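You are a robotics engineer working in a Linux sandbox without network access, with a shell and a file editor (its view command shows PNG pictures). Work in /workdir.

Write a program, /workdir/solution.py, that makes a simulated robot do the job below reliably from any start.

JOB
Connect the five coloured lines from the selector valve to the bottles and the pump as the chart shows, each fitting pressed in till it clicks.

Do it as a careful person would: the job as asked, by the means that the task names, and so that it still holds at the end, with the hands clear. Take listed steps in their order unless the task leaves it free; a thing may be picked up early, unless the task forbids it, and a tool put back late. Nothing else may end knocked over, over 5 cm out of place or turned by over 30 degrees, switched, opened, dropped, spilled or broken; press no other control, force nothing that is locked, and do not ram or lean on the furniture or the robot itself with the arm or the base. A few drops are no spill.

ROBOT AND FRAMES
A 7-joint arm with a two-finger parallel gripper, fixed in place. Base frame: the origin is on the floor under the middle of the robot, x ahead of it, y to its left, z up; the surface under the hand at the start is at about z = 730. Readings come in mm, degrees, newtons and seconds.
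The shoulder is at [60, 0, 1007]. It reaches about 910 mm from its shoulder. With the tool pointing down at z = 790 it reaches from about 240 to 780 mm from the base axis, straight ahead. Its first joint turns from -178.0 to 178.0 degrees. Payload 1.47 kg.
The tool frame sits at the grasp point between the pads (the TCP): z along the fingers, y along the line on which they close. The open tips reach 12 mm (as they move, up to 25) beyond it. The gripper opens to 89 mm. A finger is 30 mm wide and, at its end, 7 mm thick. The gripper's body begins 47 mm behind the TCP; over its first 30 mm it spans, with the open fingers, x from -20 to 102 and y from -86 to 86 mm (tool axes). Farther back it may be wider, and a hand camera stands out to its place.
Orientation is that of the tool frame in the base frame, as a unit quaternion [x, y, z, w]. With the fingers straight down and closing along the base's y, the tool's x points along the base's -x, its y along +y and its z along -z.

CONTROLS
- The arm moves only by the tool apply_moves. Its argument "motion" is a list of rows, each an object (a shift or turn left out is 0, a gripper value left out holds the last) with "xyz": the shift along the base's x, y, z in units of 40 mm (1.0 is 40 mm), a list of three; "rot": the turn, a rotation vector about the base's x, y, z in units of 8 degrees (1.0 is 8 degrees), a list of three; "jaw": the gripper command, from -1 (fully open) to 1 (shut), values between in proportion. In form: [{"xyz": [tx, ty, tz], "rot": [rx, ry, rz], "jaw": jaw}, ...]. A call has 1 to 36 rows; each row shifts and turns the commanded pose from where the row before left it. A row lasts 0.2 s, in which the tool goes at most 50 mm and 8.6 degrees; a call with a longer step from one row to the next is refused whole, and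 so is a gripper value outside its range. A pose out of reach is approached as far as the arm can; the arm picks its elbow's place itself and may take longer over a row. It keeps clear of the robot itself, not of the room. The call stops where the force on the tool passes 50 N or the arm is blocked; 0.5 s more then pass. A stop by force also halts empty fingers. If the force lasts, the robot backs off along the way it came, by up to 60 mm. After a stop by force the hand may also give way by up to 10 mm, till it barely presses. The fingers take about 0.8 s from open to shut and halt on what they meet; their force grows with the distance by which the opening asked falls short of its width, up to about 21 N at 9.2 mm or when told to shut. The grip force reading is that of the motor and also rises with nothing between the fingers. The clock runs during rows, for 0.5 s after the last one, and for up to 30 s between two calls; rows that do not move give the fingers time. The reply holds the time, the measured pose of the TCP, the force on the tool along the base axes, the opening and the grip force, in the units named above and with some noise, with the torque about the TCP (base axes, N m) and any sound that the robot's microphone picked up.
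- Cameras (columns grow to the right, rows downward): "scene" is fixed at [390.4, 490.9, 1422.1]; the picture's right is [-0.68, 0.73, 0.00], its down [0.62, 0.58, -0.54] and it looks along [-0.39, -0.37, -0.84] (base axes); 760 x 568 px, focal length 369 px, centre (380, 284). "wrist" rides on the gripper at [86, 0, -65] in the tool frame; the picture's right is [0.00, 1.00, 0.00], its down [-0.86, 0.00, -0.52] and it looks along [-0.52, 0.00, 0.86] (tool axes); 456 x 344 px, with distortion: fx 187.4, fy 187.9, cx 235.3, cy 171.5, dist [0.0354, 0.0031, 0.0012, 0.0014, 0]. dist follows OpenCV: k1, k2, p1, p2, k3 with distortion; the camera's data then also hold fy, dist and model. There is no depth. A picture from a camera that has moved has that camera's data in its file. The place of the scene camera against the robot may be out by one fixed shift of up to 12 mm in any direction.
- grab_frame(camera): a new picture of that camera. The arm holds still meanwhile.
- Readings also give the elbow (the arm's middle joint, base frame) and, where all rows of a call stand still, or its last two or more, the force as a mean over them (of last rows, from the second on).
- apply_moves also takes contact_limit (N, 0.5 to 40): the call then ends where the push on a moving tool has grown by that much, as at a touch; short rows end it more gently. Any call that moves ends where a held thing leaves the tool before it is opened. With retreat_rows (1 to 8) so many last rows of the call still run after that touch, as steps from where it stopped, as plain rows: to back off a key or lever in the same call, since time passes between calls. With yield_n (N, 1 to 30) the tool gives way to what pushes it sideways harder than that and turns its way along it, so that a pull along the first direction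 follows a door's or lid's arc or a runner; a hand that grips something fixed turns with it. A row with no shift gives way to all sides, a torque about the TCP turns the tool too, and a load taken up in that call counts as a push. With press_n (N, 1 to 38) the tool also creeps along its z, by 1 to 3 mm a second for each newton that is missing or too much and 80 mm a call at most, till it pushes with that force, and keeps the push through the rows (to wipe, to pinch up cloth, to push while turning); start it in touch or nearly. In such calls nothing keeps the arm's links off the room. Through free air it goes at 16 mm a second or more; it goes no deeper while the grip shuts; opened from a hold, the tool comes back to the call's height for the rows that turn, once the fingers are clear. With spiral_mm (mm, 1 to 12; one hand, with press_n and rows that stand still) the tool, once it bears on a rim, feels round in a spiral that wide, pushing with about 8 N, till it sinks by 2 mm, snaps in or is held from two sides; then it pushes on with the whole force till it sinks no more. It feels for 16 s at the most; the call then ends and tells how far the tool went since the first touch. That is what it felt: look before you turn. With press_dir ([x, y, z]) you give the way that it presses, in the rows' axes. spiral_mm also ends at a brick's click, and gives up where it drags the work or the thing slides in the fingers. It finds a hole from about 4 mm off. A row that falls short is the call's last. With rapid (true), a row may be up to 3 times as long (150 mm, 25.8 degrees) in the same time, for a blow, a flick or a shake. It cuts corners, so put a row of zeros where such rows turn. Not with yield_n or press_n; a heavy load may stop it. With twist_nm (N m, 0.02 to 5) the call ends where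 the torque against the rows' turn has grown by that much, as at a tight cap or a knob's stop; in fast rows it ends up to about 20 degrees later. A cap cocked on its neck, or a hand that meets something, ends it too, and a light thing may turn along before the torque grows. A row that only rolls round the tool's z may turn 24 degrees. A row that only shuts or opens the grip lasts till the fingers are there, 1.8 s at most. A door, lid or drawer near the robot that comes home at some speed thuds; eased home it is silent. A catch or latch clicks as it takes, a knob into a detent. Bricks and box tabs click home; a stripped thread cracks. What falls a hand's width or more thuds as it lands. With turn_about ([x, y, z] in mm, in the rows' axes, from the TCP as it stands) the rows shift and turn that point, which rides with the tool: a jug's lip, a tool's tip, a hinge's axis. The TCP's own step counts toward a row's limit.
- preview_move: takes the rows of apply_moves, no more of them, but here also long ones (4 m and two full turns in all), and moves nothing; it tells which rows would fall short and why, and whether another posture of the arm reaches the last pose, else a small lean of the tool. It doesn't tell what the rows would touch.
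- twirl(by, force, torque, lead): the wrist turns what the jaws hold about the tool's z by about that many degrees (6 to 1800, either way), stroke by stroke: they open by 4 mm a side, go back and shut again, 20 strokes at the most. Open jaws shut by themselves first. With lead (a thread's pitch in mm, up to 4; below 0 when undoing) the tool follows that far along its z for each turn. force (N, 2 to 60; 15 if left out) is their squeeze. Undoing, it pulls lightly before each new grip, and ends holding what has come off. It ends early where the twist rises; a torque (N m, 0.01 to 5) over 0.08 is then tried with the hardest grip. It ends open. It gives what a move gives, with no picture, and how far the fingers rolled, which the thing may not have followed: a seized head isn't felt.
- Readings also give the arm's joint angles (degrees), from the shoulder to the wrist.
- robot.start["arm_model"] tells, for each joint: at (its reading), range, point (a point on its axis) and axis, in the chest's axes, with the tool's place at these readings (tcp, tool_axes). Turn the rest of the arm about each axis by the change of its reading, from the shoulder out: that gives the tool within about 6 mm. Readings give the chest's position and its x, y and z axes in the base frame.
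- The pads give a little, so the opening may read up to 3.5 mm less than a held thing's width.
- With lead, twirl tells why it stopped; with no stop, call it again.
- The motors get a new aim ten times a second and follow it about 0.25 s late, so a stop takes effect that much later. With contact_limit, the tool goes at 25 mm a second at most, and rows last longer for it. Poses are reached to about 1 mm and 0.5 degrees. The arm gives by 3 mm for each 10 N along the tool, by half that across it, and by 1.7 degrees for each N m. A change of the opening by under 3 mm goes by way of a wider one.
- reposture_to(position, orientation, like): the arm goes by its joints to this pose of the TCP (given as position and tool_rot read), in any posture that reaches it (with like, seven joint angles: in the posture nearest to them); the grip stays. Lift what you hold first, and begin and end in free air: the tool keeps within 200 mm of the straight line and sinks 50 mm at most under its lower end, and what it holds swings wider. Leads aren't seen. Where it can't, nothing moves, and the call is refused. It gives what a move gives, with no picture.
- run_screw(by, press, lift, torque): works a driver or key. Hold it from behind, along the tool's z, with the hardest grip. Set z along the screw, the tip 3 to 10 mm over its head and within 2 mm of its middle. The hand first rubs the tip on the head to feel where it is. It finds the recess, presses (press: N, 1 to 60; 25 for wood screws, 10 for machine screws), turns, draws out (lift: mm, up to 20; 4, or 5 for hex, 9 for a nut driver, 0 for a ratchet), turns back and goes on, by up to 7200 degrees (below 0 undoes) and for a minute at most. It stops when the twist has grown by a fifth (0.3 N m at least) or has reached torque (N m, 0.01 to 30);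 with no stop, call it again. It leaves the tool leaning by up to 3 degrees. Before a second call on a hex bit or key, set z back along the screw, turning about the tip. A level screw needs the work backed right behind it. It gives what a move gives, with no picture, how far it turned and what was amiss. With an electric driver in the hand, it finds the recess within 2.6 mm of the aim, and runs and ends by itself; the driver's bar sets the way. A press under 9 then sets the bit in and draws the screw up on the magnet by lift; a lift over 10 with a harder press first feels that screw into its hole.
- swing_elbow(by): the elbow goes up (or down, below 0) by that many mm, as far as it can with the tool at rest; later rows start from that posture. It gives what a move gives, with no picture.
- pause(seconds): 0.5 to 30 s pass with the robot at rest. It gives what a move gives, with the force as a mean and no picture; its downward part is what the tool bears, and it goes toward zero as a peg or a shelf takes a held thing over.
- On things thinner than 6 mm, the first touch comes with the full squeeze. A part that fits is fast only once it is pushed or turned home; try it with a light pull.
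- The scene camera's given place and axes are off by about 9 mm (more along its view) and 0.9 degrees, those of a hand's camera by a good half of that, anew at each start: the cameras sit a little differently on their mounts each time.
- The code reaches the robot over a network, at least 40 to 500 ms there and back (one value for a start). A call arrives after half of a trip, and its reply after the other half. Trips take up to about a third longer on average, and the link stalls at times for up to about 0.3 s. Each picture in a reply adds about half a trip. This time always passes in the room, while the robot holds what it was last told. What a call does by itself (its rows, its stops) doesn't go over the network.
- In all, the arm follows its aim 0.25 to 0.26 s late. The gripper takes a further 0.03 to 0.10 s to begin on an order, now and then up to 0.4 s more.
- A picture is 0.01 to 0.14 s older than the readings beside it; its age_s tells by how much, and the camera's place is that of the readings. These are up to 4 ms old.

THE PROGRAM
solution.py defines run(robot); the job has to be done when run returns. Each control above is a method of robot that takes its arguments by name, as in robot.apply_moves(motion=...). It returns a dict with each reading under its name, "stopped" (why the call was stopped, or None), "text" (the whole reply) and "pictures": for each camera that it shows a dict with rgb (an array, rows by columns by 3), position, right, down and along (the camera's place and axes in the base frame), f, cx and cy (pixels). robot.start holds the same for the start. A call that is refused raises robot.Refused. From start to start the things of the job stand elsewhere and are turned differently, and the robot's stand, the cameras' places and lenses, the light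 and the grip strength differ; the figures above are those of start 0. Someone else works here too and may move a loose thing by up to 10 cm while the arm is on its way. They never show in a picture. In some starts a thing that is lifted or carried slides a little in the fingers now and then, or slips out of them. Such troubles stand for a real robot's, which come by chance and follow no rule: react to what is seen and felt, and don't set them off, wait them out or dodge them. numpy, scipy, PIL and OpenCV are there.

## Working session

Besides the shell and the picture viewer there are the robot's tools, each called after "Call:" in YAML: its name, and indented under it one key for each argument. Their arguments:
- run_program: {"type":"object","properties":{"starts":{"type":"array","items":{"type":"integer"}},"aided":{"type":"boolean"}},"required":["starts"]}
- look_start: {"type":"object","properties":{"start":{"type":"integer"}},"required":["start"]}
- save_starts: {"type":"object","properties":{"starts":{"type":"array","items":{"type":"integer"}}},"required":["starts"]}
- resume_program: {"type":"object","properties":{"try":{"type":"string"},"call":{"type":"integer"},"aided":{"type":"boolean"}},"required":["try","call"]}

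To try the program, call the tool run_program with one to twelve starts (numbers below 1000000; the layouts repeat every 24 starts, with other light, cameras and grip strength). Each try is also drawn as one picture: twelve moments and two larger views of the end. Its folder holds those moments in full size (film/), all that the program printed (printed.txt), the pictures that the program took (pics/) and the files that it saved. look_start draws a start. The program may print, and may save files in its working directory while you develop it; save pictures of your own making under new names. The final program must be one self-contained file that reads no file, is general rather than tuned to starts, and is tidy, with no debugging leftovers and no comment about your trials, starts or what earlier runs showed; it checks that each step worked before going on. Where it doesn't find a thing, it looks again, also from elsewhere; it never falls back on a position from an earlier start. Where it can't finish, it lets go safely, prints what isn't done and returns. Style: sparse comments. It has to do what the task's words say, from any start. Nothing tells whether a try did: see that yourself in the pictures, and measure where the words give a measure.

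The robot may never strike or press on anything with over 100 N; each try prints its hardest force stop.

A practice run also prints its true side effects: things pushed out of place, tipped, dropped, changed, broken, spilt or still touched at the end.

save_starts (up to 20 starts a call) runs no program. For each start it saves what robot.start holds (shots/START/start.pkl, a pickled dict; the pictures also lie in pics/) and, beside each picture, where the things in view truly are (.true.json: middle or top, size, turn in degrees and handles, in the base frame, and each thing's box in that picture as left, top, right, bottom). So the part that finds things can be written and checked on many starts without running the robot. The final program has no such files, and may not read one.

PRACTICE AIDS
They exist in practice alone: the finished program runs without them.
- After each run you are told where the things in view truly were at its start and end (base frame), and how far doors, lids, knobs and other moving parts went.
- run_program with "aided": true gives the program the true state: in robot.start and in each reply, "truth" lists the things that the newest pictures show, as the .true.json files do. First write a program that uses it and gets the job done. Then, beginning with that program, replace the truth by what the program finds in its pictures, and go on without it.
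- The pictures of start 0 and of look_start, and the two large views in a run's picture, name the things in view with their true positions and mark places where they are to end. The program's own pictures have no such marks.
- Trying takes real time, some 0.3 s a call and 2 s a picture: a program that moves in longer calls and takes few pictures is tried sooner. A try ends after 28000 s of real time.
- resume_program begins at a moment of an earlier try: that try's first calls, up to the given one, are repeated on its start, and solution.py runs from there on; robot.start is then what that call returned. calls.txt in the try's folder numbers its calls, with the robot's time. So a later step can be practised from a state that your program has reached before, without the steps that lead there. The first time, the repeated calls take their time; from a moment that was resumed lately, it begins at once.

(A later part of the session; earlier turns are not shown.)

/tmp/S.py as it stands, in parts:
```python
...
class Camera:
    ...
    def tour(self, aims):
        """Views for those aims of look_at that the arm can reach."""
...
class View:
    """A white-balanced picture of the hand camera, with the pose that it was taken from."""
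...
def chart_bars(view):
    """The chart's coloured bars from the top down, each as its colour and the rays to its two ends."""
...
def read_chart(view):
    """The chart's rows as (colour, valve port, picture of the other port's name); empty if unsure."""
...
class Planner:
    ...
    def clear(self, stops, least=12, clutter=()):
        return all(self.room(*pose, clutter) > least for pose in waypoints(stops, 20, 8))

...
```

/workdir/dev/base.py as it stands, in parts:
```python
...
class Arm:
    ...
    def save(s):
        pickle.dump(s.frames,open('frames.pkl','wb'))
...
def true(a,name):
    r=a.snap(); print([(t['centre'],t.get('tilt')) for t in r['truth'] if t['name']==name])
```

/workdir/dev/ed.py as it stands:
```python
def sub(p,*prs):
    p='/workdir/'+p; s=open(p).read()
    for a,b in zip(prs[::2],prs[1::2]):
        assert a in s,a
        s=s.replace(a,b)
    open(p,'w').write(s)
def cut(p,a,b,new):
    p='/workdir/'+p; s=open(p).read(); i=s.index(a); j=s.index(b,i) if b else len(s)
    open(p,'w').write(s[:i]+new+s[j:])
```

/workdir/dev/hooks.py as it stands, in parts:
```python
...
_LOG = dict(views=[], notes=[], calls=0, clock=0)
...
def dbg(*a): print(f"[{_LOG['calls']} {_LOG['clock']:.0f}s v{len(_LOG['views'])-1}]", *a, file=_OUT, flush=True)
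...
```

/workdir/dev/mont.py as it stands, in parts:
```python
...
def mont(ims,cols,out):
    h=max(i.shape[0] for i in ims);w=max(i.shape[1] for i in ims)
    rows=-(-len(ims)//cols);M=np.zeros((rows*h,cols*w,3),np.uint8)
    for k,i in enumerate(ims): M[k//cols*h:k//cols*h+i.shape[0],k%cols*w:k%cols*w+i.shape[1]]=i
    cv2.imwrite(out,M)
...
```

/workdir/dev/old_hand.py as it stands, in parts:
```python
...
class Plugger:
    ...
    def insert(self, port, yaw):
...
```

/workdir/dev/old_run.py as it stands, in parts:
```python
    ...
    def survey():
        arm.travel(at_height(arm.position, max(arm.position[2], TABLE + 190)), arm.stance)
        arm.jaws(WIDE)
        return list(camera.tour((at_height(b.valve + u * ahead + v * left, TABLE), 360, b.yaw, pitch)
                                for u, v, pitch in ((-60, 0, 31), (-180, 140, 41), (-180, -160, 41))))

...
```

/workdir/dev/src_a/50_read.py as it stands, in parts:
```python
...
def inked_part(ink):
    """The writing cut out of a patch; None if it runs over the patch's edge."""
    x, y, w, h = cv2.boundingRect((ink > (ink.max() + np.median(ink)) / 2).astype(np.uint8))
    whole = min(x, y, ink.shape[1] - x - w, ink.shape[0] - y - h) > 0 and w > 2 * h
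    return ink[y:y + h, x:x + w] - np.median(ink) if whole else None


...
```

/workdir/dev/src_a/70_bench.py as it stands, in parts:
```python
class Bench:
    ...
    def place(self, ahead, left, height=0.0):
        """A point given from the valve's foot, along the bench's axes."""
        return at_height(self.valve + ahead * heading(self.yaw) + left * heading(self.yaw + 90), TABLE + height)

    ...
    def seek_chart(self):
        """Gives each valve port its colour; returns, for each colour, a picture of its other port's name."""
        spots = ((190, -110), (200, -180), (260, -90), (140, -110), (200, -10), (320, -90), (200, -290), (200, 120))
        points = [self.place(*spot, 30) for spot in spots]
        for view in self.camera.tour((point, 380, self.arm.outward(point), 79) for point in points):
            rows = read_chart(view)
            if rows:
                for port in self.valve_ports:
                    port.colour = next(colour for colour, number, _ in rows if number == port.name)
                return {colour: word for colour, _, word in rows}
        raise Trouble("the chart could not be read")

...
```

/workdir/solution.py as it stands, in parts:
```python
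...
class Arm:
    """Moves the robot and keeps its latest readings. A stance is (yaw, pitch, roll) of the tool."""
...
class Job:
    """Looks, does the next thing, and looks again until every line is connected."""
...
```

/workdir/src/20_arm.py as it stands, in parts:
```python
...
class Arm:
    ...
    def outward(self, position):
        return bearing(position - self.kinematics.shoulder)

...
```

```bash
cd /workdir && ls runs/060_start4219/pics | head -50; cat src/50_read.py; ls dev
```

```text
000_scene.json
000_scene.png
000_wrist.json
000_wrist.png
013_wrist.json
013_wrist.png
022_wrist.json
022_wrist.png
030_wrist.json
030_wrist.png
037_wrist.json
037_wrist.png
046_wrist.json
046_wrist.png
060_wrist.json
060_wrist.png
067_wrist.json
067_wrist.png
072_wrist.json
072_wrist.png
076_wrist.json
076_wrist.png
081_wrist.json
081_wrist.png
087_wrist.json
087_wrist.png
094_wrist.json
094_wrist.png
102_wrist.json
102_wrist.png
def lettering(text, width, height):
    """Ink of a text, stretched to a size in pixels, with a margin."""
    page = np.zeros((160, 110 * len(text)), np.uint8)
    cv2.putText(page, text, (15, 125), cv2.FONT_HERSHEY_SIMPLEX, 4, 255, 12)
    x, y, w, h = cv2.boundingRect(page)
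    ink = cv2.resize(page[y:y + h, x:x + w], (width, height), interpolation=cv2.INTER_AREA)
    return cv2.GaussianBlur(np.pad(ink.astype(np.float32), 3), (0, 0), 1.2)


def likeness(ink, pattern):
    return float(cv2.matchTemplate(ink, pattern, cv2.TM_CCOEFF_NORMED).max())


def read_valve(view, points):
    """The valve's ports, named by the digits beside them."""
    digits = [lettering(d, 12 if d == "1" else 16, 23) for d in "12345"]
    centre, readings = np.mean(points, 0), []
    scale = apart(points[0], centre) / PORT_CIRCLE
    for upright in bearing(points[0] - centre) + 36.0 * np.arange(10):
        inks = [-Plan(view, centre + 0.53 * (p - centre), 10 * scale, scale / 2, upright).rgb[..., 0] for p in points]
        table = np.array([[likeness(ink, digit) for digit in digits] for ink in inks])
        rows, order = linear_sum_assignment(table, maximize=True)
        readings.append((table[rows, order].mean(), wrap(upright), list(order)))
    dbg('digits', np.sort([r[0] for r in readings])[-2:])
    quality, upright, order = max(readings)
    return [Port("valve", p, upright, str(k + 1)) for p, k in zip(points, order)] if quality > 0.6 else []


def chart_bars(view):
    """The chart's coloured bars from the top down, each as its colour and the rays to its two ends."""
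    options = []
    for colour in PAINT:
        count, blobs = cv2.connectedComponents((view.tint(colour) > 0.4).astype(np.uint8))
        options.append([])
        for blob in range(1, count):
            pixels = np.argwhere(blobs == blob)[:, ::-1]
            width, height = np.ptp(pixels, axis=0)
            if width > 30 and height < 0.7 * width and 0.04 < len(pixels) / width ** 2 < 0.2:
                share = (pixels[:, 0] - pixels[:, 0].min()) / width
                options[-1].append((colour, view.rays([pixels[share < 0.12].mean(0), pixels[share > 0.88].mean(0)])))

    def crookedness(bars):
        ends = np.array([rays for _, rays in bars])
        return np.linalg.svd((ends - ends.mean(0)).transpose(1, 0, 2), compute_uv=False)[:, 1].sum()

    return sorted(min(itertools.product(*options), key=crookedness, default=[]), key=lambda bar: bar[1][0, 1])


def inked_part(ink):
    """The writing cut out of a patch; None if it runs over the patch's edge."""
    x, y, w, h = cv2.boundingRect((ink > (ink.max() + np.median(ink)) / 2).astype(np.uint8))
    whole = min(x, y, ink.shape[1] - x - w, ink.shape[0] - y - h) > 0 and w > 2 * h
    return ink[y:y + h, x:x + w] - np.median(ink) if whole else None


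def read_chart(view):
    """The chart's rows as (colour, valve port, picture of the other port's name); empty if unsure."""
    bars = chart_bars(view)
    origin, axes = view.pose()
    ink = (255 - view.rgb[..., 1]).astype(np.float32)
    digits = [[lettering(d, round(w * (0.8 if d == "1" else 1)), h) for w, h in ((13, 20), (15, 23))] for d in "12345"]
    best = (0.68, [])
    for white in range(5 if bars else 0):
        corners = np.float32([(x, row) for row in range(5) if row != white for x in (0, 1)])
        mapping = cv2.findHomography(corners, np.vstack([rays for _, rays in bars]))[0]

        def patch(row, left, right):
            grid = np.stack(np.meshgrid(np.arange(left, right, 1 / 140), row + np.linspace(-0.62, 0.3, 53)), -1)
            rays = cv2.perspectiveTransform(grid, mapping)
            return sample(ink, view.project(origin + 100 * (rays @ axes[:, :2].T + axes[:, 2])), 255)

        numbers = [patch(row, -0.36, -0.12) for row in range(5)]
        table = np.array([[max(likeness(number, size) for size in digit) for digit in digits] for number in numbers])
        rows, order = linear_sum_assignment(table, maximize=True)
        colours = [colour for colour, _ in bars]
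        colours.insert(white, "white")
        words = [inked_part(patch(row, 1.11, 1.98)) for row in rows]
        if table[rows, order].min() > best[0] and all(word is not None for word in words):
            best = (table[rows, order].min(), [(c, str(k + 1), w) for c, k, w in zip(colours, order, words)])
    dbg('chart', best[0], [r[:2] for r in best[1]])
    return best[1]


def label_likeness(view, port, word):
    """How well the label beside a port matches a word's picture."""
    offset, width = LABEL[port.kind]
    plan = Plan(view, port.point + offset * heading(port.yaw), width / 2, width / 100, port.yaw)
    ink = -plan.rgb[31:70, :, 1]
    return max(likeness(ink, cv2.GaussianBlur(np.pad(cv2.resize(word, size, interpolation=cv2.INTER_AREA), 2), (0, 0), 1))
               for size in itertools.product(range(60, 97, 3), range(14, 29, 2)))


ba0.py
base.py
depths.py
dip.py
ed.py
fake.py
final_059.py
final_a.py
flips.py
frompics.py
hand.py
held.py
hooks.py
kin.py
mkpicks.py
mont.py
n.py
off.py
old_hand.py
old_run.py
own.py
pm.py
pr.py
pstat.py
rp.py
sel.py
src_a
sum.sh
survey_run.py
t.py
t2.py
t_job.py
t_margin.py
t_press.py
t_shed.py
tow.py
tp.py
tri.py
tv.py
valves.json
valves.py
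why.py
```

```bash
cd /workdir && cat dev/frompics.py dev/mont.py dev/fake.py | head -80; python3 - <<'E'
from PIL import Image
import glob
fs=sorted(glob.glob('runs/060_start4219/pics/*_wrist.png'))[6:]
W,H=456,344
m=Image.new('RGB',(W*3,H*3))
for i,f in enumerate(fs): m.paste(Image.open(f),(i%3*W,i//3*H))
m.save('v/chart4219.png')
E
```

```text
# rebuild frames.pkl of a killed run from its pics
from fake import *
import re
r=sys.argv[1]; s=int(r.split('start')[-1])
L=open(r+'/dbg.txt').read().split('\n')
c=[l for l in L if ' calib ' in l][-1]; A=re.findall(r'\[([^\]]*)\]',c)
dm=np.array(A[1].split(),float); valve=np.array(A[2].split(),float)
calls=[0]+[int(l.split()[0]) for l in open(r+'/calls.txt') if 'grab_frame' in l]
P=sorted(glob.glob(r+'/pics/*wrist.png'),key=lambda p:int(os.path.basename(p).split('_')[0]))
d=pickle.load(open(f'shots/{s}/start.pkl','rb')); R0=S.Rotation.from_quat(d['tool_rot']).as_matrix(); w=d['pictures']['wrist']
ax=lambda f:np.column_stack([f[k] for k in ('right','down','along')])
C=R0.T@ax(w); t=R0.T@(np.array(w['position'])-d['position'])
b=bench(valve); F=[]
for p,call in zip(P,calls):
    f={k:(np.array(v) if isinstance(v,list) else v) for k,v in json.load(open(p[:-3]+'json')).items()}; f['rgb']=cv2.imread(p)[:,:,::-1].copy()
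    R=ax(f)@C.T; pos=f['position']-R@t; nom=np.concatenate([t@C,np.zeros(3)])
    F.append(dict(f,p=pos,R=R,opening=23,call=call,mount=nom+dm,nominal=nom,truth=None,info=dict(yaw=45.,ports=[(p.kind,p.point,p.name if p.kind=='valve' else p.kind) for p in b.ports])))
for l in L:
    if '] seen' in l:
        k=int(re.search(r'v(\d+)\]',l).group(1))
        for j in (k-2,k-1,k): F[j]['info'].update(step='overview',round=k)
pickle.dump(F,open(r+'/frames.pkl','wb')); print(len(F))
import sys,pickle,cv2,numpy as np
def mont(ims,cols,out):
    h=max(i.shape[0] for i in ims);w=max(i.shape[1] for i in ims)
    rows=-(-len(ims)//cols);M=np.zeros((rows*h,cols*w,3),np.uint8)
    for k,i in enumerate(ims): M[k//cols*h:k//cols*h+i.shape[0],k%cols*w:k%cols*w+i.shape[1]]=i
    cv2.imwrite(out,M)
if __name__=='__main__':
    F=pickle.load(open(sys.argv[1]+'/frames.pkl','rb'));sc=float(sys.argv[2]);cols=int(sys.argv[3])
    idx=eval(sys.argv[4]) if len(sys.argv)>4 else range(len(F))
    crop=eval(sys.argv[5]) if len(sys.argv)>5 else None
    ims=[]
    for k in idx:
        im=F[k]['rgb'][:,:,::-1]
        s=sc*456/im.shape[1]
        if crop: im=im[crop[1]:crop[3],crop[0]:crop[2]]
        im=cv2.resize(im,None,fx=s,fy=s,interpolation=cv2.INTER_CUBIC)
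        cv2.putText(im,f"{k} {F[k].get('tag','')}",(5,18),0,.6,(0,0,255),2);ims.append(im)
    mont(ims,cols,'v/m.png')
from off import *
import json
class Fake:
    class Refused(Exception): pass
    def __init__(s,n):
        s.start=pickle.load(open(f'/workdir/shots/{n}/start.pkl','rb')); s.r=dict(s.start); s.log=[]
    def reposture_to(s,position,orientation,like):
        s.r.update({'position':position,'tool_rot':orientation,'joint angles':like}); s.log.append(np.array(like)); return s.r
    def apply_moves(s,motion,**k):
        for m in motion:
            s.r['position']=np.array(s.r['position'])+40*np.array(m.get('xyz',(0,0,0)))
            s.r['tool_rot']=(S.Rotation.from_rotvec(8*np.array(m.get('rot',(0,0,0))),degrees=True)*S.Rotation.from_quat(s.r['tool_rot'])).as_quat()
        return s.r
def bench(valve):
    b=S.Bench.__new__(S.Bench); b.yaw=45.; a,l=S.heading(45),S.heading(135); v=np.array([*valve[:2],790.])
    b.valve_ports=[S.Port('valve',v+38*S.heading(45+72*(2-k)),45,str(k+1)) for k in range(5)]
    b.ports=b.valve_ports+[S.Port(k,S.at_height(v+u*a+w*l,z),45,n) for k,u,w,z,n in (('pump',-42,-112,830,'PUMP'),('bottle',-6,-198,840,'BUFFER'),('bottle',-101,-266,840,'WASTE'),('bottle',4,120,840,'DMF'),('bottle',4,205,840,'WATER'))]
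    return b
```

View /workdir/v/chart4219.png

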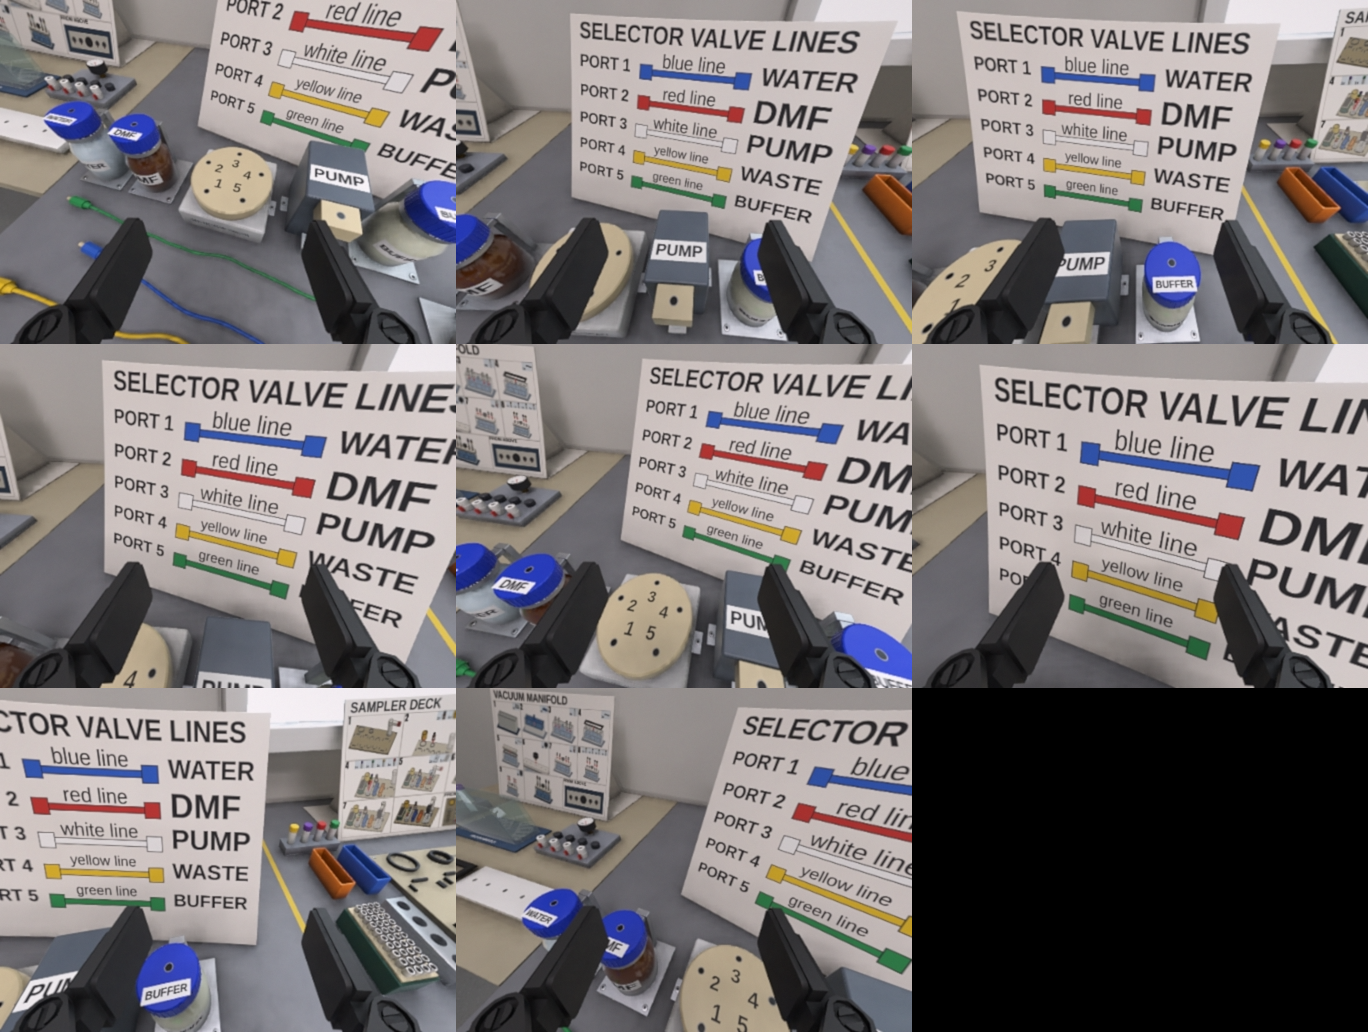

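```bash
cd /workdir && cat dev/off.py && cat > dev/ch.py <<'E'
import sys,glob,json,os,pickle,types,cv2,numpy as np
src=''.join(open(f).read() for f in sorted(glob.glob('/workdir/src/*.py')))
S=types.ModuleType('S'); sys.modules['S']=S
S.dbg=lambda *a,**k:None; S.info=S.dbg
exec(compile(src,'S','exec'),S.__dict__)
ax=lambda f:np.column_stack([f[k] for k in ('right','down','along')])
def load(p):
    f={k:(np.array(v) if isinstance(v,list) else v) for k,v in json.load(open(p[:-3]+'json')).items()}; f['rgb']=cv2.imread(p)[:,:,::-1].copy()
    return f
C=np.array([[0,1,0],[-.856,0,-.517],[-.517,0,.856]]).T; t=np.array([86,0,-65.])
def view(p,opening=89):
    f=load(p); R=ax(f)@C.T; pos=f['position']-R@t
    cam=types.SimpleNamespace(arm=types.SimpleNamespace(position=pos,axes=R,opening=opening),mount=np.concatenate([t@C,np.zeros(3)]))
    return S.View(cam,f)
def pics(r): return sorted(glob.glob(r+'/pics/*wrist.png'),key=lambda p:int(os.path.basename(p).split('_')[0]))
E
cat > /tmp/a.py <<'E'
import sys; sys.path.insert(0,'/workdir/dev')
from ch import *
P=pics('runs/060_start4219')
ims=[]
o=S.inked_part
def ip(ink):
    r=o(ink); ims.append((ink.copy(),r is not None)); return r
S.inked_part=ip
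lsa=S.linear_sum_assignment
def l2(t,maximize):
    r,c=lsa(t,maximize=maximize); print(c,t[r,c].round(2)); return r,c
S.linear_sum_assignment=l2
out=[]
for p in P[7:9]:
    ims.clear(); v=view(p); print(p,[b[0] for b in S.chart_bars(v)],len(S.read_chart(v)),[k for _,k in ims[10:15]])
    if ims: out.append(np.vstack([np.pad(i,2) for i,_ in ims[10:15]]))
cv2.imwrite('v/w.png',cv2.resize(np.hstack(out),None,fx=2,fy=2))
E
python3 /tmp/a.py
```

```text
import pickle,glob,types,sys,os,numpy as np,cv2
sys.path.insert(0,'/workdir/dev')
from mont import mont
np.set_printoptions(precision=2,suppress=True,linewidth=170)
S=types.ModuleType('S');sys.modules['S']=S
S.dbg=lambda *a:None
src=''.join(open(f).read() for f in sorted(glob.glob('/workdir/src/*.py')))
open('/tmp/S.py','w').write(src)
exec(compile(src,'/tmp/S.py','exec'),S.__dict__)
NS=types.SimpleNamespace
def mkview(f,cam=None):
    st=np.column_stack([f[k] for k in ('right','down','along')])
    nom=np.concatenate([(f['position']-f['p'])@st,np.zeros(3)])
    cam=cam or NS(mount=f.get('mount',nom),nominal=f.get('nominal',nom))
    cam.arm=NS(position=f['p'],axes=f['R'],opening=f['opening'])
    v=S.View(cam,f);v.f=f;return v
def load(run): return [mkview(f) for f in pickle.load(open(run+'/frames.pkl','rb')) if f.get('cam','wrist')=='wrist']
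def shot(s):
    d=pickle.load(open(f'/workdir/shots/{s}/start.pkl','rb'))
    return mkview(dict(d['pictures']['wrist'],p=np.array(d['position']),R=S.Rotation.from_quat(d['tool_rot']).as_matrix(),opening=d['opening']))
def bgr(x): return np.clip(x,0,255).astype(np.uint8)[:,:,::-1].copy()
def uv(p): return np.array([(p[0]+p[1])/2**.5,(p[1]-p[0])/2**.5,p[2]])
def benchof(V):
    inf=V[-1].f['info']; b=S.Bench.__new__(S.Bench); b.yaw=inf['yaw']
    b.ports=[S.Port(k,p,b.yaw,n) for k,p,n in inf['ports']]; b.valve_ports=b.ports[:5]
    if not any(p.kind=='pump' for p in b.ports): b.ports.append(S.Port('pump',S.at_height(b.valve-42*S.heading(b.yaw)-112*S.heading(b.yaw+90),830)))
    b.uv=lambda p:((np.array(p)-S.at_height(b.valve,730))@S.turn(b.yaw*S.UP)).round(1)
    return b
def draw(views,sets,sc=1,cols=3):
    ims=[]
    for v in views:
        im=cv2.resize(bgr(v.rgb),None,fx=sc,fy=sc)
        for P,c in sets:
            if len(P):
                for q in v.project(np.array(P)): cv2.circle(im,tuple(((q+.5)*sc).astype(int).tolist()),1,c,-1)
        ims.append(im)
    mont(ims,cols,'v/m.png')
def rounds(V):
    R={}
    for k,v in enumerate(V):
        if v.f['info'].get('step')=='overview': R.setdefault(v.f['info']['round'],[]).append(k)
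    return list(R.values())
[2 0 1 3 4] [0.23 0.86 0.73 0.82 0.68]
[0 4 1 3 2] [0.62 0.26 0.46 0.65 0.48]
[0 1 2 3 4] [0.86 0.93 0.82 0.94 0.89]
[0 1 3 4 2] [0.83 0.85 0.58 0.36 0.37]
[0 1 3 4 2] [0.86 0.73 0.82 0.68 0.26]
runs/060_start4219/pics/067_wrist.png ['blue', 'red', 'yellow', 'green'] 0 [True, True, True, True, False]
[2 0 1 3 4] [0.23 0.84 0.74 0.84 0.66]
[0 4 1 3 2] [0.56 0.36 0.45 0.69 0.42]
[0 1 2 3 4] [0.84 0.91 0.82 0.93 0.87]
[0 1 3 4 2] [0.81 0.86 0.57 0.36 0.33]
[0 1 3 4 2] [0.84 0.74 0.84 0.66 0.31]
runs/060_start4219/pics/072_wrist.png ['blue', 'red', 'yellow', 'green'] 0 [True, True, True, True, False][ WARN:0@0.990] global loadsave.cpp:1063 imwrite_ Unsupported depth image for selected encoder is fallbacked to CV_8U.
```

View /workdir/v/w.png

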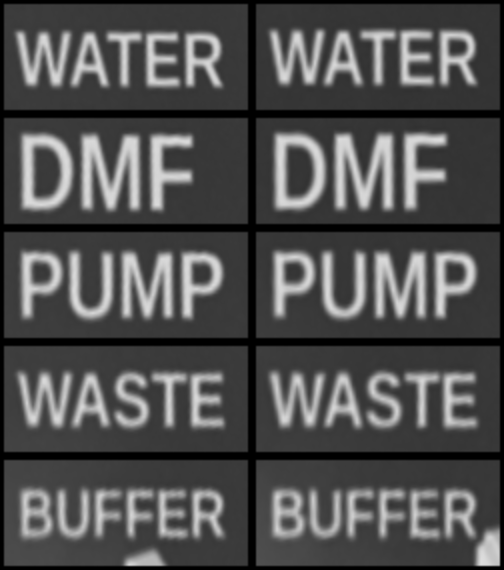

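```bash
cd /workdir && cp src/50_read.py /tmp/50_old.py && python3 - <<'E'
import sys; sys.path.insert(0,'dev')
from ed import sub,cut
cut('src/50_read.py','def inked_part(ink):','def read_chart(view):','''def inked_part(ink):
    """The writing cut out of a patch; None if something reaches into it from the patch's edge."""
    blobs = ndimage.label(ink > (np.percentile(ink, 97) + np.median(ink)) / 2)[0]
    edge = np.append(blobs[[0, -1]], blobs[:, [0, -1]])
    foreign = np.isin(blobs, edge[edge > 0])
    x, y, w, h = cv2.boundingRect(((blobs > 0) & ~foreign).astype(np.uint8))
    whole = w > 2 * h > 30 and not foreign[y + h // 2].any() and not foreign[y:y + h, x:x + w].any()
    return ink[y:y + h, x:x + w] - np.median(ink) if whole else None


''')
E
sed -n 46,60p src/50_read.py
cat > /tmp/b.py <<'E'
import sys; sys.path.insert(0,'/workdir/dev')
from ch import *
import collections
new=S.inked_part
d={}; exec(open('/tmp/50_old.py').read(),dict(S.__dict__),d); old=d['inked_part']
sizes=collections.defaultdict(list); n=0; stat=collections.Counter(); seen=set()
for r in sorted(glob.glob('runs/*'))[::-1]:
    s=r.split('start')[-1]
    if s in seen or not os.path.isdir(r+'/pics'): continue
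    res=[]
    for p in pics(r)[:18]:
        f=json.load(open(p[:-3]+'json'))
        if abs(f['along'][2]+np.cos(np.radians(48)))>0.04: continue
        v=view(p)
        S.inked_part=old; a=S.read_chart(v); S.inked_part=new; b=S.read_chart(v)
        res.append((bool(a),bool(b)))
        if b:
            assert [x[:2] for x in b]==[('blue','1'),('red','2'),('white','3'),('yellow','4'),('green','5')]
            for c,_,w in b: sizes[c].append(w.shape)
    if res:
        seen.add(s); stat[tuple(res)]+=1
        if res!=[(True,True)]: print(r,int(s)%24,res)
print(stat)
for c,z in sizes.items(): print(c,np.min(z,0),np.max(z,0))
E
python3 /tmp/b.py
```

```text
    return sorted(min(itertools.product(*options), key=crookedness, default=[]), key=lambda bar: bar[1][0, 1])


def inked_part(ink):
    """The writing cut out of a patch; None if something reaches into it from the patch's edge."""
    blobs = ndimage.label(ink > (np.percentile(ink, 97) + np.median(ink)) / 2)[0]
    edge = np.append(blobs[[0, -1]], blobs[:, [0, -1]])
    foreign = np.isin(blobs, edge[edge > 0])
    x, y, w, h = cv2.boundingRect(((blobs > 0) & ~foreign).astype(np.uint8))
    whole = w > 2 * h > 30 and not foreign[y + h // 2].any() and not foreign[y:y + h, x:x + w].any()
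    return ink[y:y + h, x:x + w] - np.median(ink) if whole else None


def read_chart(view):
    """The chart's rows as (colour, valve port, picture of the other port's name); empty if unsure."""
runs/060_start4222 22 [(False, False), (False, False), (False, False), (True, True)]
runs/060_start4219 19 [(False, True), (False, True), (False, False), (False, False), (False, False), (False, False), (False, False)]
runs/060_start4212 12 [(False, False), (True, True)]
runs/059_start4203 3 [(False, False), (True, True)]
runs/058_start4131 3 [(False, False), (True, True)]
runs/057_start4125 21 [(False, False)]
runs/056_start4126 22 [(False, False), (False, False), (False, False), (True, True)]
runs/056_start4123 19 [(False, False), (False, False), (False, False), (True, True)]
runs/055_start4116 12 [(False, False), (True, True)]
runs/047_start4054 22 [(False, False), (False, False), (False, False), (True, True)]
runs/047_start4030 22 [(False, False), (False, False), (False, False), (True, True)]
runs/033_start4011 3 [(False, False), (True, True)]
runs/033_start4006 22 [(False, False), (False, False), (False, False), (True, True)]
runs/030_start4003 19 [(False, True), (True, True)]
runs/030_start3118 22 [(False, False), (False, False), (False, False), (True, True)]
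runs/029_start99 3 [(False, False), (True, True)]
runs/029_start3043 19 [(False, True), (False, True), (False, False), (True, True)]
runs/022_start108 12 [(False, False), (True, True)]
runs/021_start2004 12 [(False, False), (True, True)]
runs/019_start46 22 [(False, False), (False, False), (False, False), (True, True)]
runs/019_start36 12 [(False, False), (True, True)]
runs/018_start43 19 [(False, False), (True, True)]
runs/015_start7 7 [(False, False), (False, False), (False, False), (False, False)]
runs/015_start3 3 [(False, False), (False, False), (False, False), (False, False)]
runs/015_start19 19 [(False, False), (False, False), (False, False), (False, False)]
runs/015_start0 0 [(False, False), (False, False), (False, False), (False, False)]
runs/013_start5 5 [(False, False)]
Counter({((True, True),): 112, ((False, False), (True, True)): 10, ((False, False), (False, False), (False, False), (True, True)): 8, ((False, False), (False, False), (False, False), (False, False)): 4, ((False, False),): 2, ((False, True), (False, True), (False, False), (False, False), (False, False), (False, False), (False, False)): 1, ((False, True), (True, True)): 1, ((False, True), (False, True), (False, False), (True, True)): 1})
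blue [ 26 100] [ 29 105]
red [36 83] [39 87]
white [32 98] [ 35 103]
yellow [ 27 101] [ 29 105]
green [23 99] [ 26 104]
```

```bash
cd /workdir && cat > /tmp/c.py <<'E'
import sys; sys.path.insert(0,'/workdir/dev')
from ch import *
from mont import mont
ims=[]
for r in ['runs/060_start4222','runs/056_start4123','runs/060_start4212','runs/059_start4203']:
    for p in pics(r)[:18]:
        f=json.load(open(p[:-3]+'json'))
        if abs(f['along'][2]+np.cos(np.radians(48)))>0.04: continue
        ims.append(cv2.resize(cv2.imread(p),None,fx=.75,fy=.75))
mont(ims,4,'v/m.png')
V=json.load(open('dev/valves.json'))
print(type(V), str(V)[:200])
got={}
for f in glob.glob('shots/*/pics/*.true.json'):
    s=int(f.split('/')[1])%24
    T=json.load(open(f)); T=T if isinstance(T,list) else T.get('things',T)
    for t in T:
        if 'chart' in str(t.get('name')): got[s]=t
for s in sorted(got): print(s,got[s])
E
python3 /tmp/c.py | cut -c1-200
```

```text
<class 'dict'> {'16': [307.3, 526.7, 790.0, 45.0], '19': [343.0, 491.6, 790.3, 45.8], '2': [343.0, 562.1, 790.1, 45.3], '3': [307.8, 597.3, 790.4, 44.9], '7': [272.1, 632.7, 790.5, 45.1], '9': [307.6,
11 {'name': 'line chart', 'centre': [673.0, 617.0, 863.0], 'size': [420.0, 193.0, 265.0], 'yaw': -57.0, 'tilt': 0, 'foot_top_z': [730.0, 995.0], 'box': [355, 103, 542, 251]}
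16 {'name': 'line chart', 'centre': [512.0, 657.0, 863.0], 'size': [420.0, 193.0, 265.0], 'yaw': -38.0, 'tilt': 0, 'foot_top_z': [730.0, 995.0], 'box': [466, 330, 590, 444]}
19 {'name': 'line chart', 'centre': [552.0, 541.0, 863.0], 'size': [420.0, 193.0, 265.0], 'yaw': -58.0, 'tilt': 0, 'foot_top_z': [730.0, 995.0], 'box': [241, 160, 413, 359]}
20 {'name': 'line chart', 'centre': [553.0, 698.0, 863.0], 'size': [420.0, 193.0, 265.0], 'yaw': -59.0, 'tilt': 0, 'foot_top_z': [730.0, 995.0], 'box': [83, 113, 352, 345]}
22 {'name': 'line chart', 'centre': [501.0, 669.0, 863.0], 'size': [420.0, 193.0, 265.0], 'yaw': -55.0, 'tilt': 0, 'foot_top_z': [730.0, 995.0], 'box': [268, 354, 557, 568]}
```

View /workdir/v/m.png

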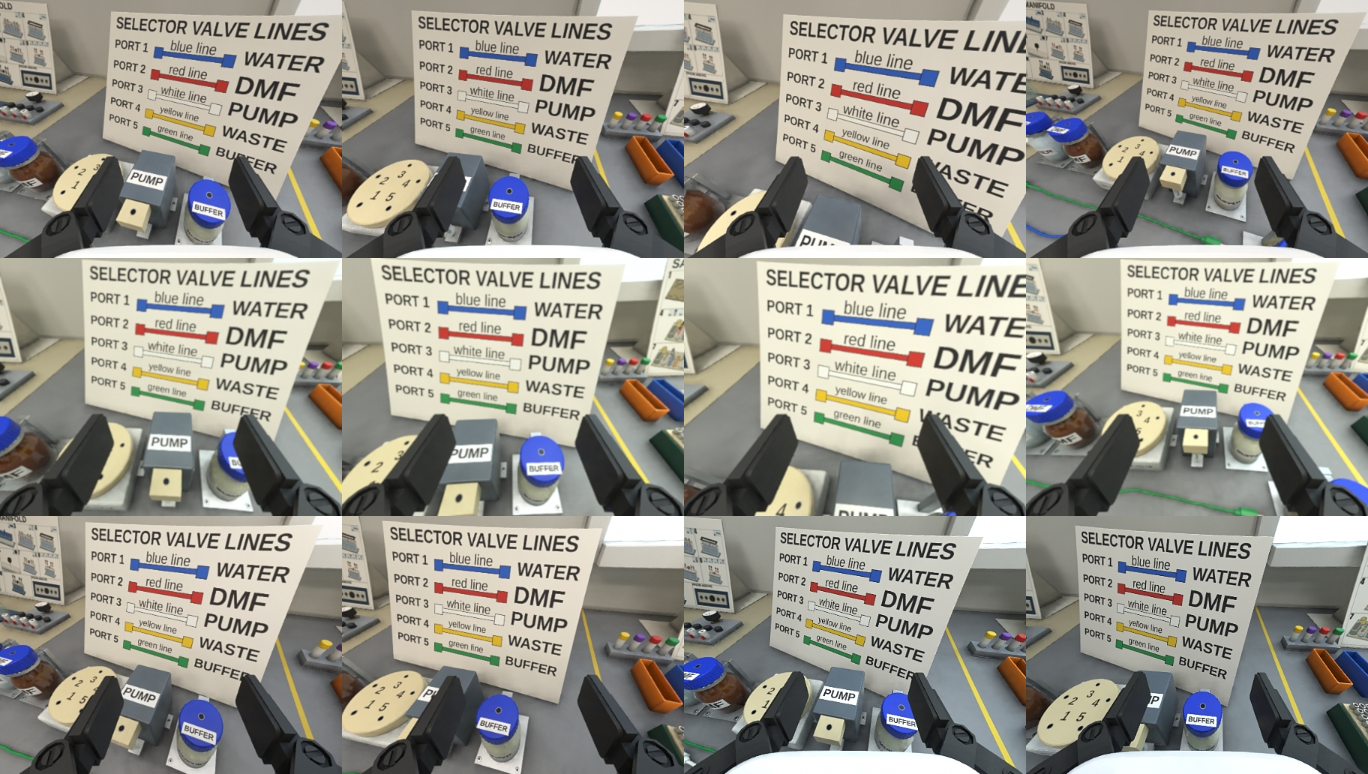

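```bash
cd /workdir && python3 - <<'E'
import sys; sys.path.insert(0,'dev')
from ed import sub,cut
cut('src/70_bench.py','        spots = ((190, -110), (200, -180)','            rows = read_chart(view)','''        spots = ((165, -150), (190, -110), (140, -110), (200, -180), (110, -160), (260, -90), (200, -10), (200, -290), (200, 120))
        points = [self.place(*spot, 30) for spot in spots]
        for view in self.camera.tour((p, 380, self.arm.outward(p), pitch) for pitch in (77, 66) for p in points):
''')
E
grep -n -A14 'def seek_chart' src/70_bench.py; grep -n 'dbg(' src/70_bench.py src/40_ports.py src/60_lines.py; cat build.sh; cat dev/hooks.py | head -70
```

```text
63:    def seek_chart(self):
64-        """Gives each valve port its colour; returns, for each colour, a picture of its other port's name."""
65-        spots = ((165, -150), (190, -110), (140, -110), (200, -180), (110, -160), (260, -90), (200, -10), (200, -290), (200, 120))
66-        points = [self.place(*spot, 30) for spot in spots]
67-        for view in self.camera.tour((p, 380, self.arm.outward(p), pitch) for pitch in (77, 66) for p in points):
68-            rows = read_chart(view)
69-            if rows:
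70-                for port in self.valve_ports:
71-                    port.colour = next(colour for colour, number, _ in rows if number == port.name)
72-                return {colour: word for colour, _, word in rows}
73-        raise Trouble("the chart could not be read")
74-
75-    def seek_single_ports(self, words):
76-        spots = ((-110, 0), (-110, -170), (-110, 170), (-220, -100), (-220, 100), (-30, 0))
77-        for view in self.camera.tour((self.place(*spot, 60), 370, self.yaw, 31) for spot in spots):
src/70_bench.py:30:            dbg('valve?', guesses)
src/70_bench.py:58:                dbg('calib', len(self.sightings), round(scatter, 3), self.camera.mount - self.camera.nominal, self.valve, round(apart(self.valve, self.ports[0].point), 2))
src/70_bench.py:85:                dbg('calib', len(self.sightings), self.camera.mount - self.camera.nominal, self.valve, round(apart(self.valve, self.ports[0].point), 2))
src/70_bench.py:86:                dbg([(p.colour, ((p.point - self.valve) @ turn(self.yaw * UP)).round(1).tolist()) for p in self.ports[5:]])
src/70_bench.py:96:                dbg('false port', port)
src/70_bench.py:100:            dbg('label', port.kind, port.colour, round(match, 2))
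#!/bin/bash
cd /workdir; cat src/*.py dev/hooks.py > solution.py


# ---- development hooks ----
import pickle as _pickle, time as _time, traceback as _tb, sys as _sys
np.set_printoptions(precision=2, suppress=True, linewidth=160)
_LOG = dict(views=[], notes=[], calls=0, clock=0)
_OUT = open('dbg.txt', 'w')
def dbg(*a): print(f"[{_LOG['calls']} {_LOG['clock']:.0f}s v{len(_LOG['views'])-1}]", *a, file=_OUT, flush=True)
class _Spy:
    def __init__(s, r): s._r = r; s.start = r.start; s.Refused = r.Refused; s.truth = r.start.get('truth')
    def __getattr__(s, n):
        f = getattr(s._r, n)
        def g(**k):
            try: r = f(**k)
            except s._r.Refused as e:
                dbg('REFUSED', n, e); raise
            _LOG['calls'] += 1; _LOG['clock'] = r.get('clock', _LOG['clock'])
            if n == 'grab_frame': s.truth = r.get('truth')
            if r.get('heard'): dbg('heard', r['heard'])
            if r.get('stopped') and 'as much as was asked' not in r['stopped']: dbg('stopped', n, r['stopped'])
            if n == 'reposture_to' and np.abs(np.array(r['joint angles']) - k['like']).max() > 12: dbg('posture', np.array(k['like']).round(), r['joint angles'])
            if 'position' in r: _LOG['notes'].append((_LOG['calls'], n, r['clock'], r['position'], r.get('mean force', r['wrist_force']), r['opening'], r['joint angles'], r['moment']))
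            return r
        return g
_vinit = View.__init__
def _vi(self, camera, picture):
    _vinit(self, camera, picture)
    fr = _sys._getframe(1); names = []
    while fr and len(names) < 4: names.append(fr.f_code.co_name); fr = fr.f_back
    tag = [n for n in names if n not in ('look', 'look_at', '__init__')]
    self.truth = getattr(camera.arm.robot, 'truth', None)
    _LOG['views'].append(dict(picture, p=self.tcp, R=self.tool, opening=self.opening, truth=self.truth, tag=(tag or [''])[0], call=_LOG['calls'], info=dict(_LOG.get('info', {}))))
    _LOG['camera'] = camera
View.__init__ = _vi
_run = run
def run(robot):
    t = _time.time()
    try: _run(_Spy(robot))
    except Exception: _tb.print_exc(file=_sys.stdout)
    finally:
        cam = _LOG.pop('camera', None)
        for v in _LOG['views']: v['mount'] = cam.mount; v['nominal'] = cam.nominal
        _pickle.dump(_LOG['views'], open('frames.pkl', 'wb')); _pickle.dump({k: v for k, v in _LOG.items() if k != 'views'}, open('log.pkl', 'wb'))
        dbg('real time', round(_time.time() - t), 'cpu', round(_time.process_time()), 'MB', _res.getrusage(0).ru_maxrss // 1000)
def info(**k): _LOG.setdefault('info', {}).update(k)
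def uvof(b): return lambda p: ((np.array(p) - at_height(b.valve, TABLE)) @ turn(b.yaw * UP)).round().astype(int).tolist()
def report(job, lines, moves, move):
    b = job.bench; uv = lambda p: ((np.array(p) - at_height(b.valve, TABLE)) @ turn(b.yaw * UP)).round().astype(int).tolist()
    s = job.planner.survey
    dbg('seen', {c: [(uv(f.centre), round(wrap(bearing(f.axis) - b.yaw)), round(f.dip), round(f.quality, 2)) for f in s.fittings[c]] for c in lines})
    if len(moves) > 1: dbg('costs', [(m.fitting.colour[0], uv(m.fitting.centre)[1], m.port.name, round(m.cost)) for m in moves if m], 'cover', {c: round(float(s.cover(c, s.tubes[c])), 2) for c in lines})
    if move:
        info(port=move.port.name)
        dbg('MOVE', move.fitting.colour, move.port.name, 'grip', move.grip, 'hi', uv(move.stops[1][0]), 'via', uv(move.stops[2][0]), 'front', uv(move.stops[3][0]), 'yaw', round(move.stops[-1][1][0] - b.yaw))
import os as _os, re as _re, resource as _res
_N = int((_re.findall(r'start(\d+)', _os.getcwd()) or [0])[0])
if 2000 <= _N < 3000:
    # forced faults: drops while carrying, and wrong in-hand poses
    _rng = np.random.default_rng(_N); _plug = Hand.plug; _leg = Arm.leg; _pick = Hand.pick; _st = dict(n=0, drop=None)
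    _when = dict(zip(_rng.choice(11, 3, replace=False), ('drop', 'drop', 'slide')))
    def _pk(self, f, g, later=()):
        _st['drop'] = None; _pick(self, f, g, later); kind = _when.get(_st['n']); _st['n'] += 1
        if kind == 'drop': _st['drop'] = int(_rng.integers(0, len(self.arm.route(later[:-1], later[-1:])) or 1))
        if kind == 'slide':
            d = _rng.uniform(-1, 1, 3) * (4, 0, 9); dbg('TROUBLE forced slide', d); self.held = Fitting(self.held.colour, self.held.centre + d, self.held.axis)
    def _lg(self, *a):
        if _st['drop'] is not None:
            _st['drop'] -= 1
            if _st['drop'] < 0:
                _st['drop'] = None; dbg('TROUBLE forced drop at', self.position, self.stance); self.jaws(40); self.robot.pause(seconds=1); self.jaws(0)
```

```bash
cd /workdir && cat src/*.py > solution.py && cat >> solution.py <<'E'


def run(robot):
    arm = Arm(robot)
    job = Job(arm)
    truth = [t for v in _LOG['views'][-3:] for t in v['truth'] if 'fitting' in t['name']]
    errs = [min(np.linalg.norm(np.array(t['centre']) - f.centre) for t in truth if c in t['name']) for c, fs in job.planner.survey.fittings.items() for f in fs]
    dbg('FOUND', len(errs), round(max(errs), 1))
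    print('looking only: views', len(_LOG['views']), 'fittings', len(errs), 'worst', round(max(errs), 1))
E
cat dev/hooks.py >> solution.py
```

```text
(no output)
```

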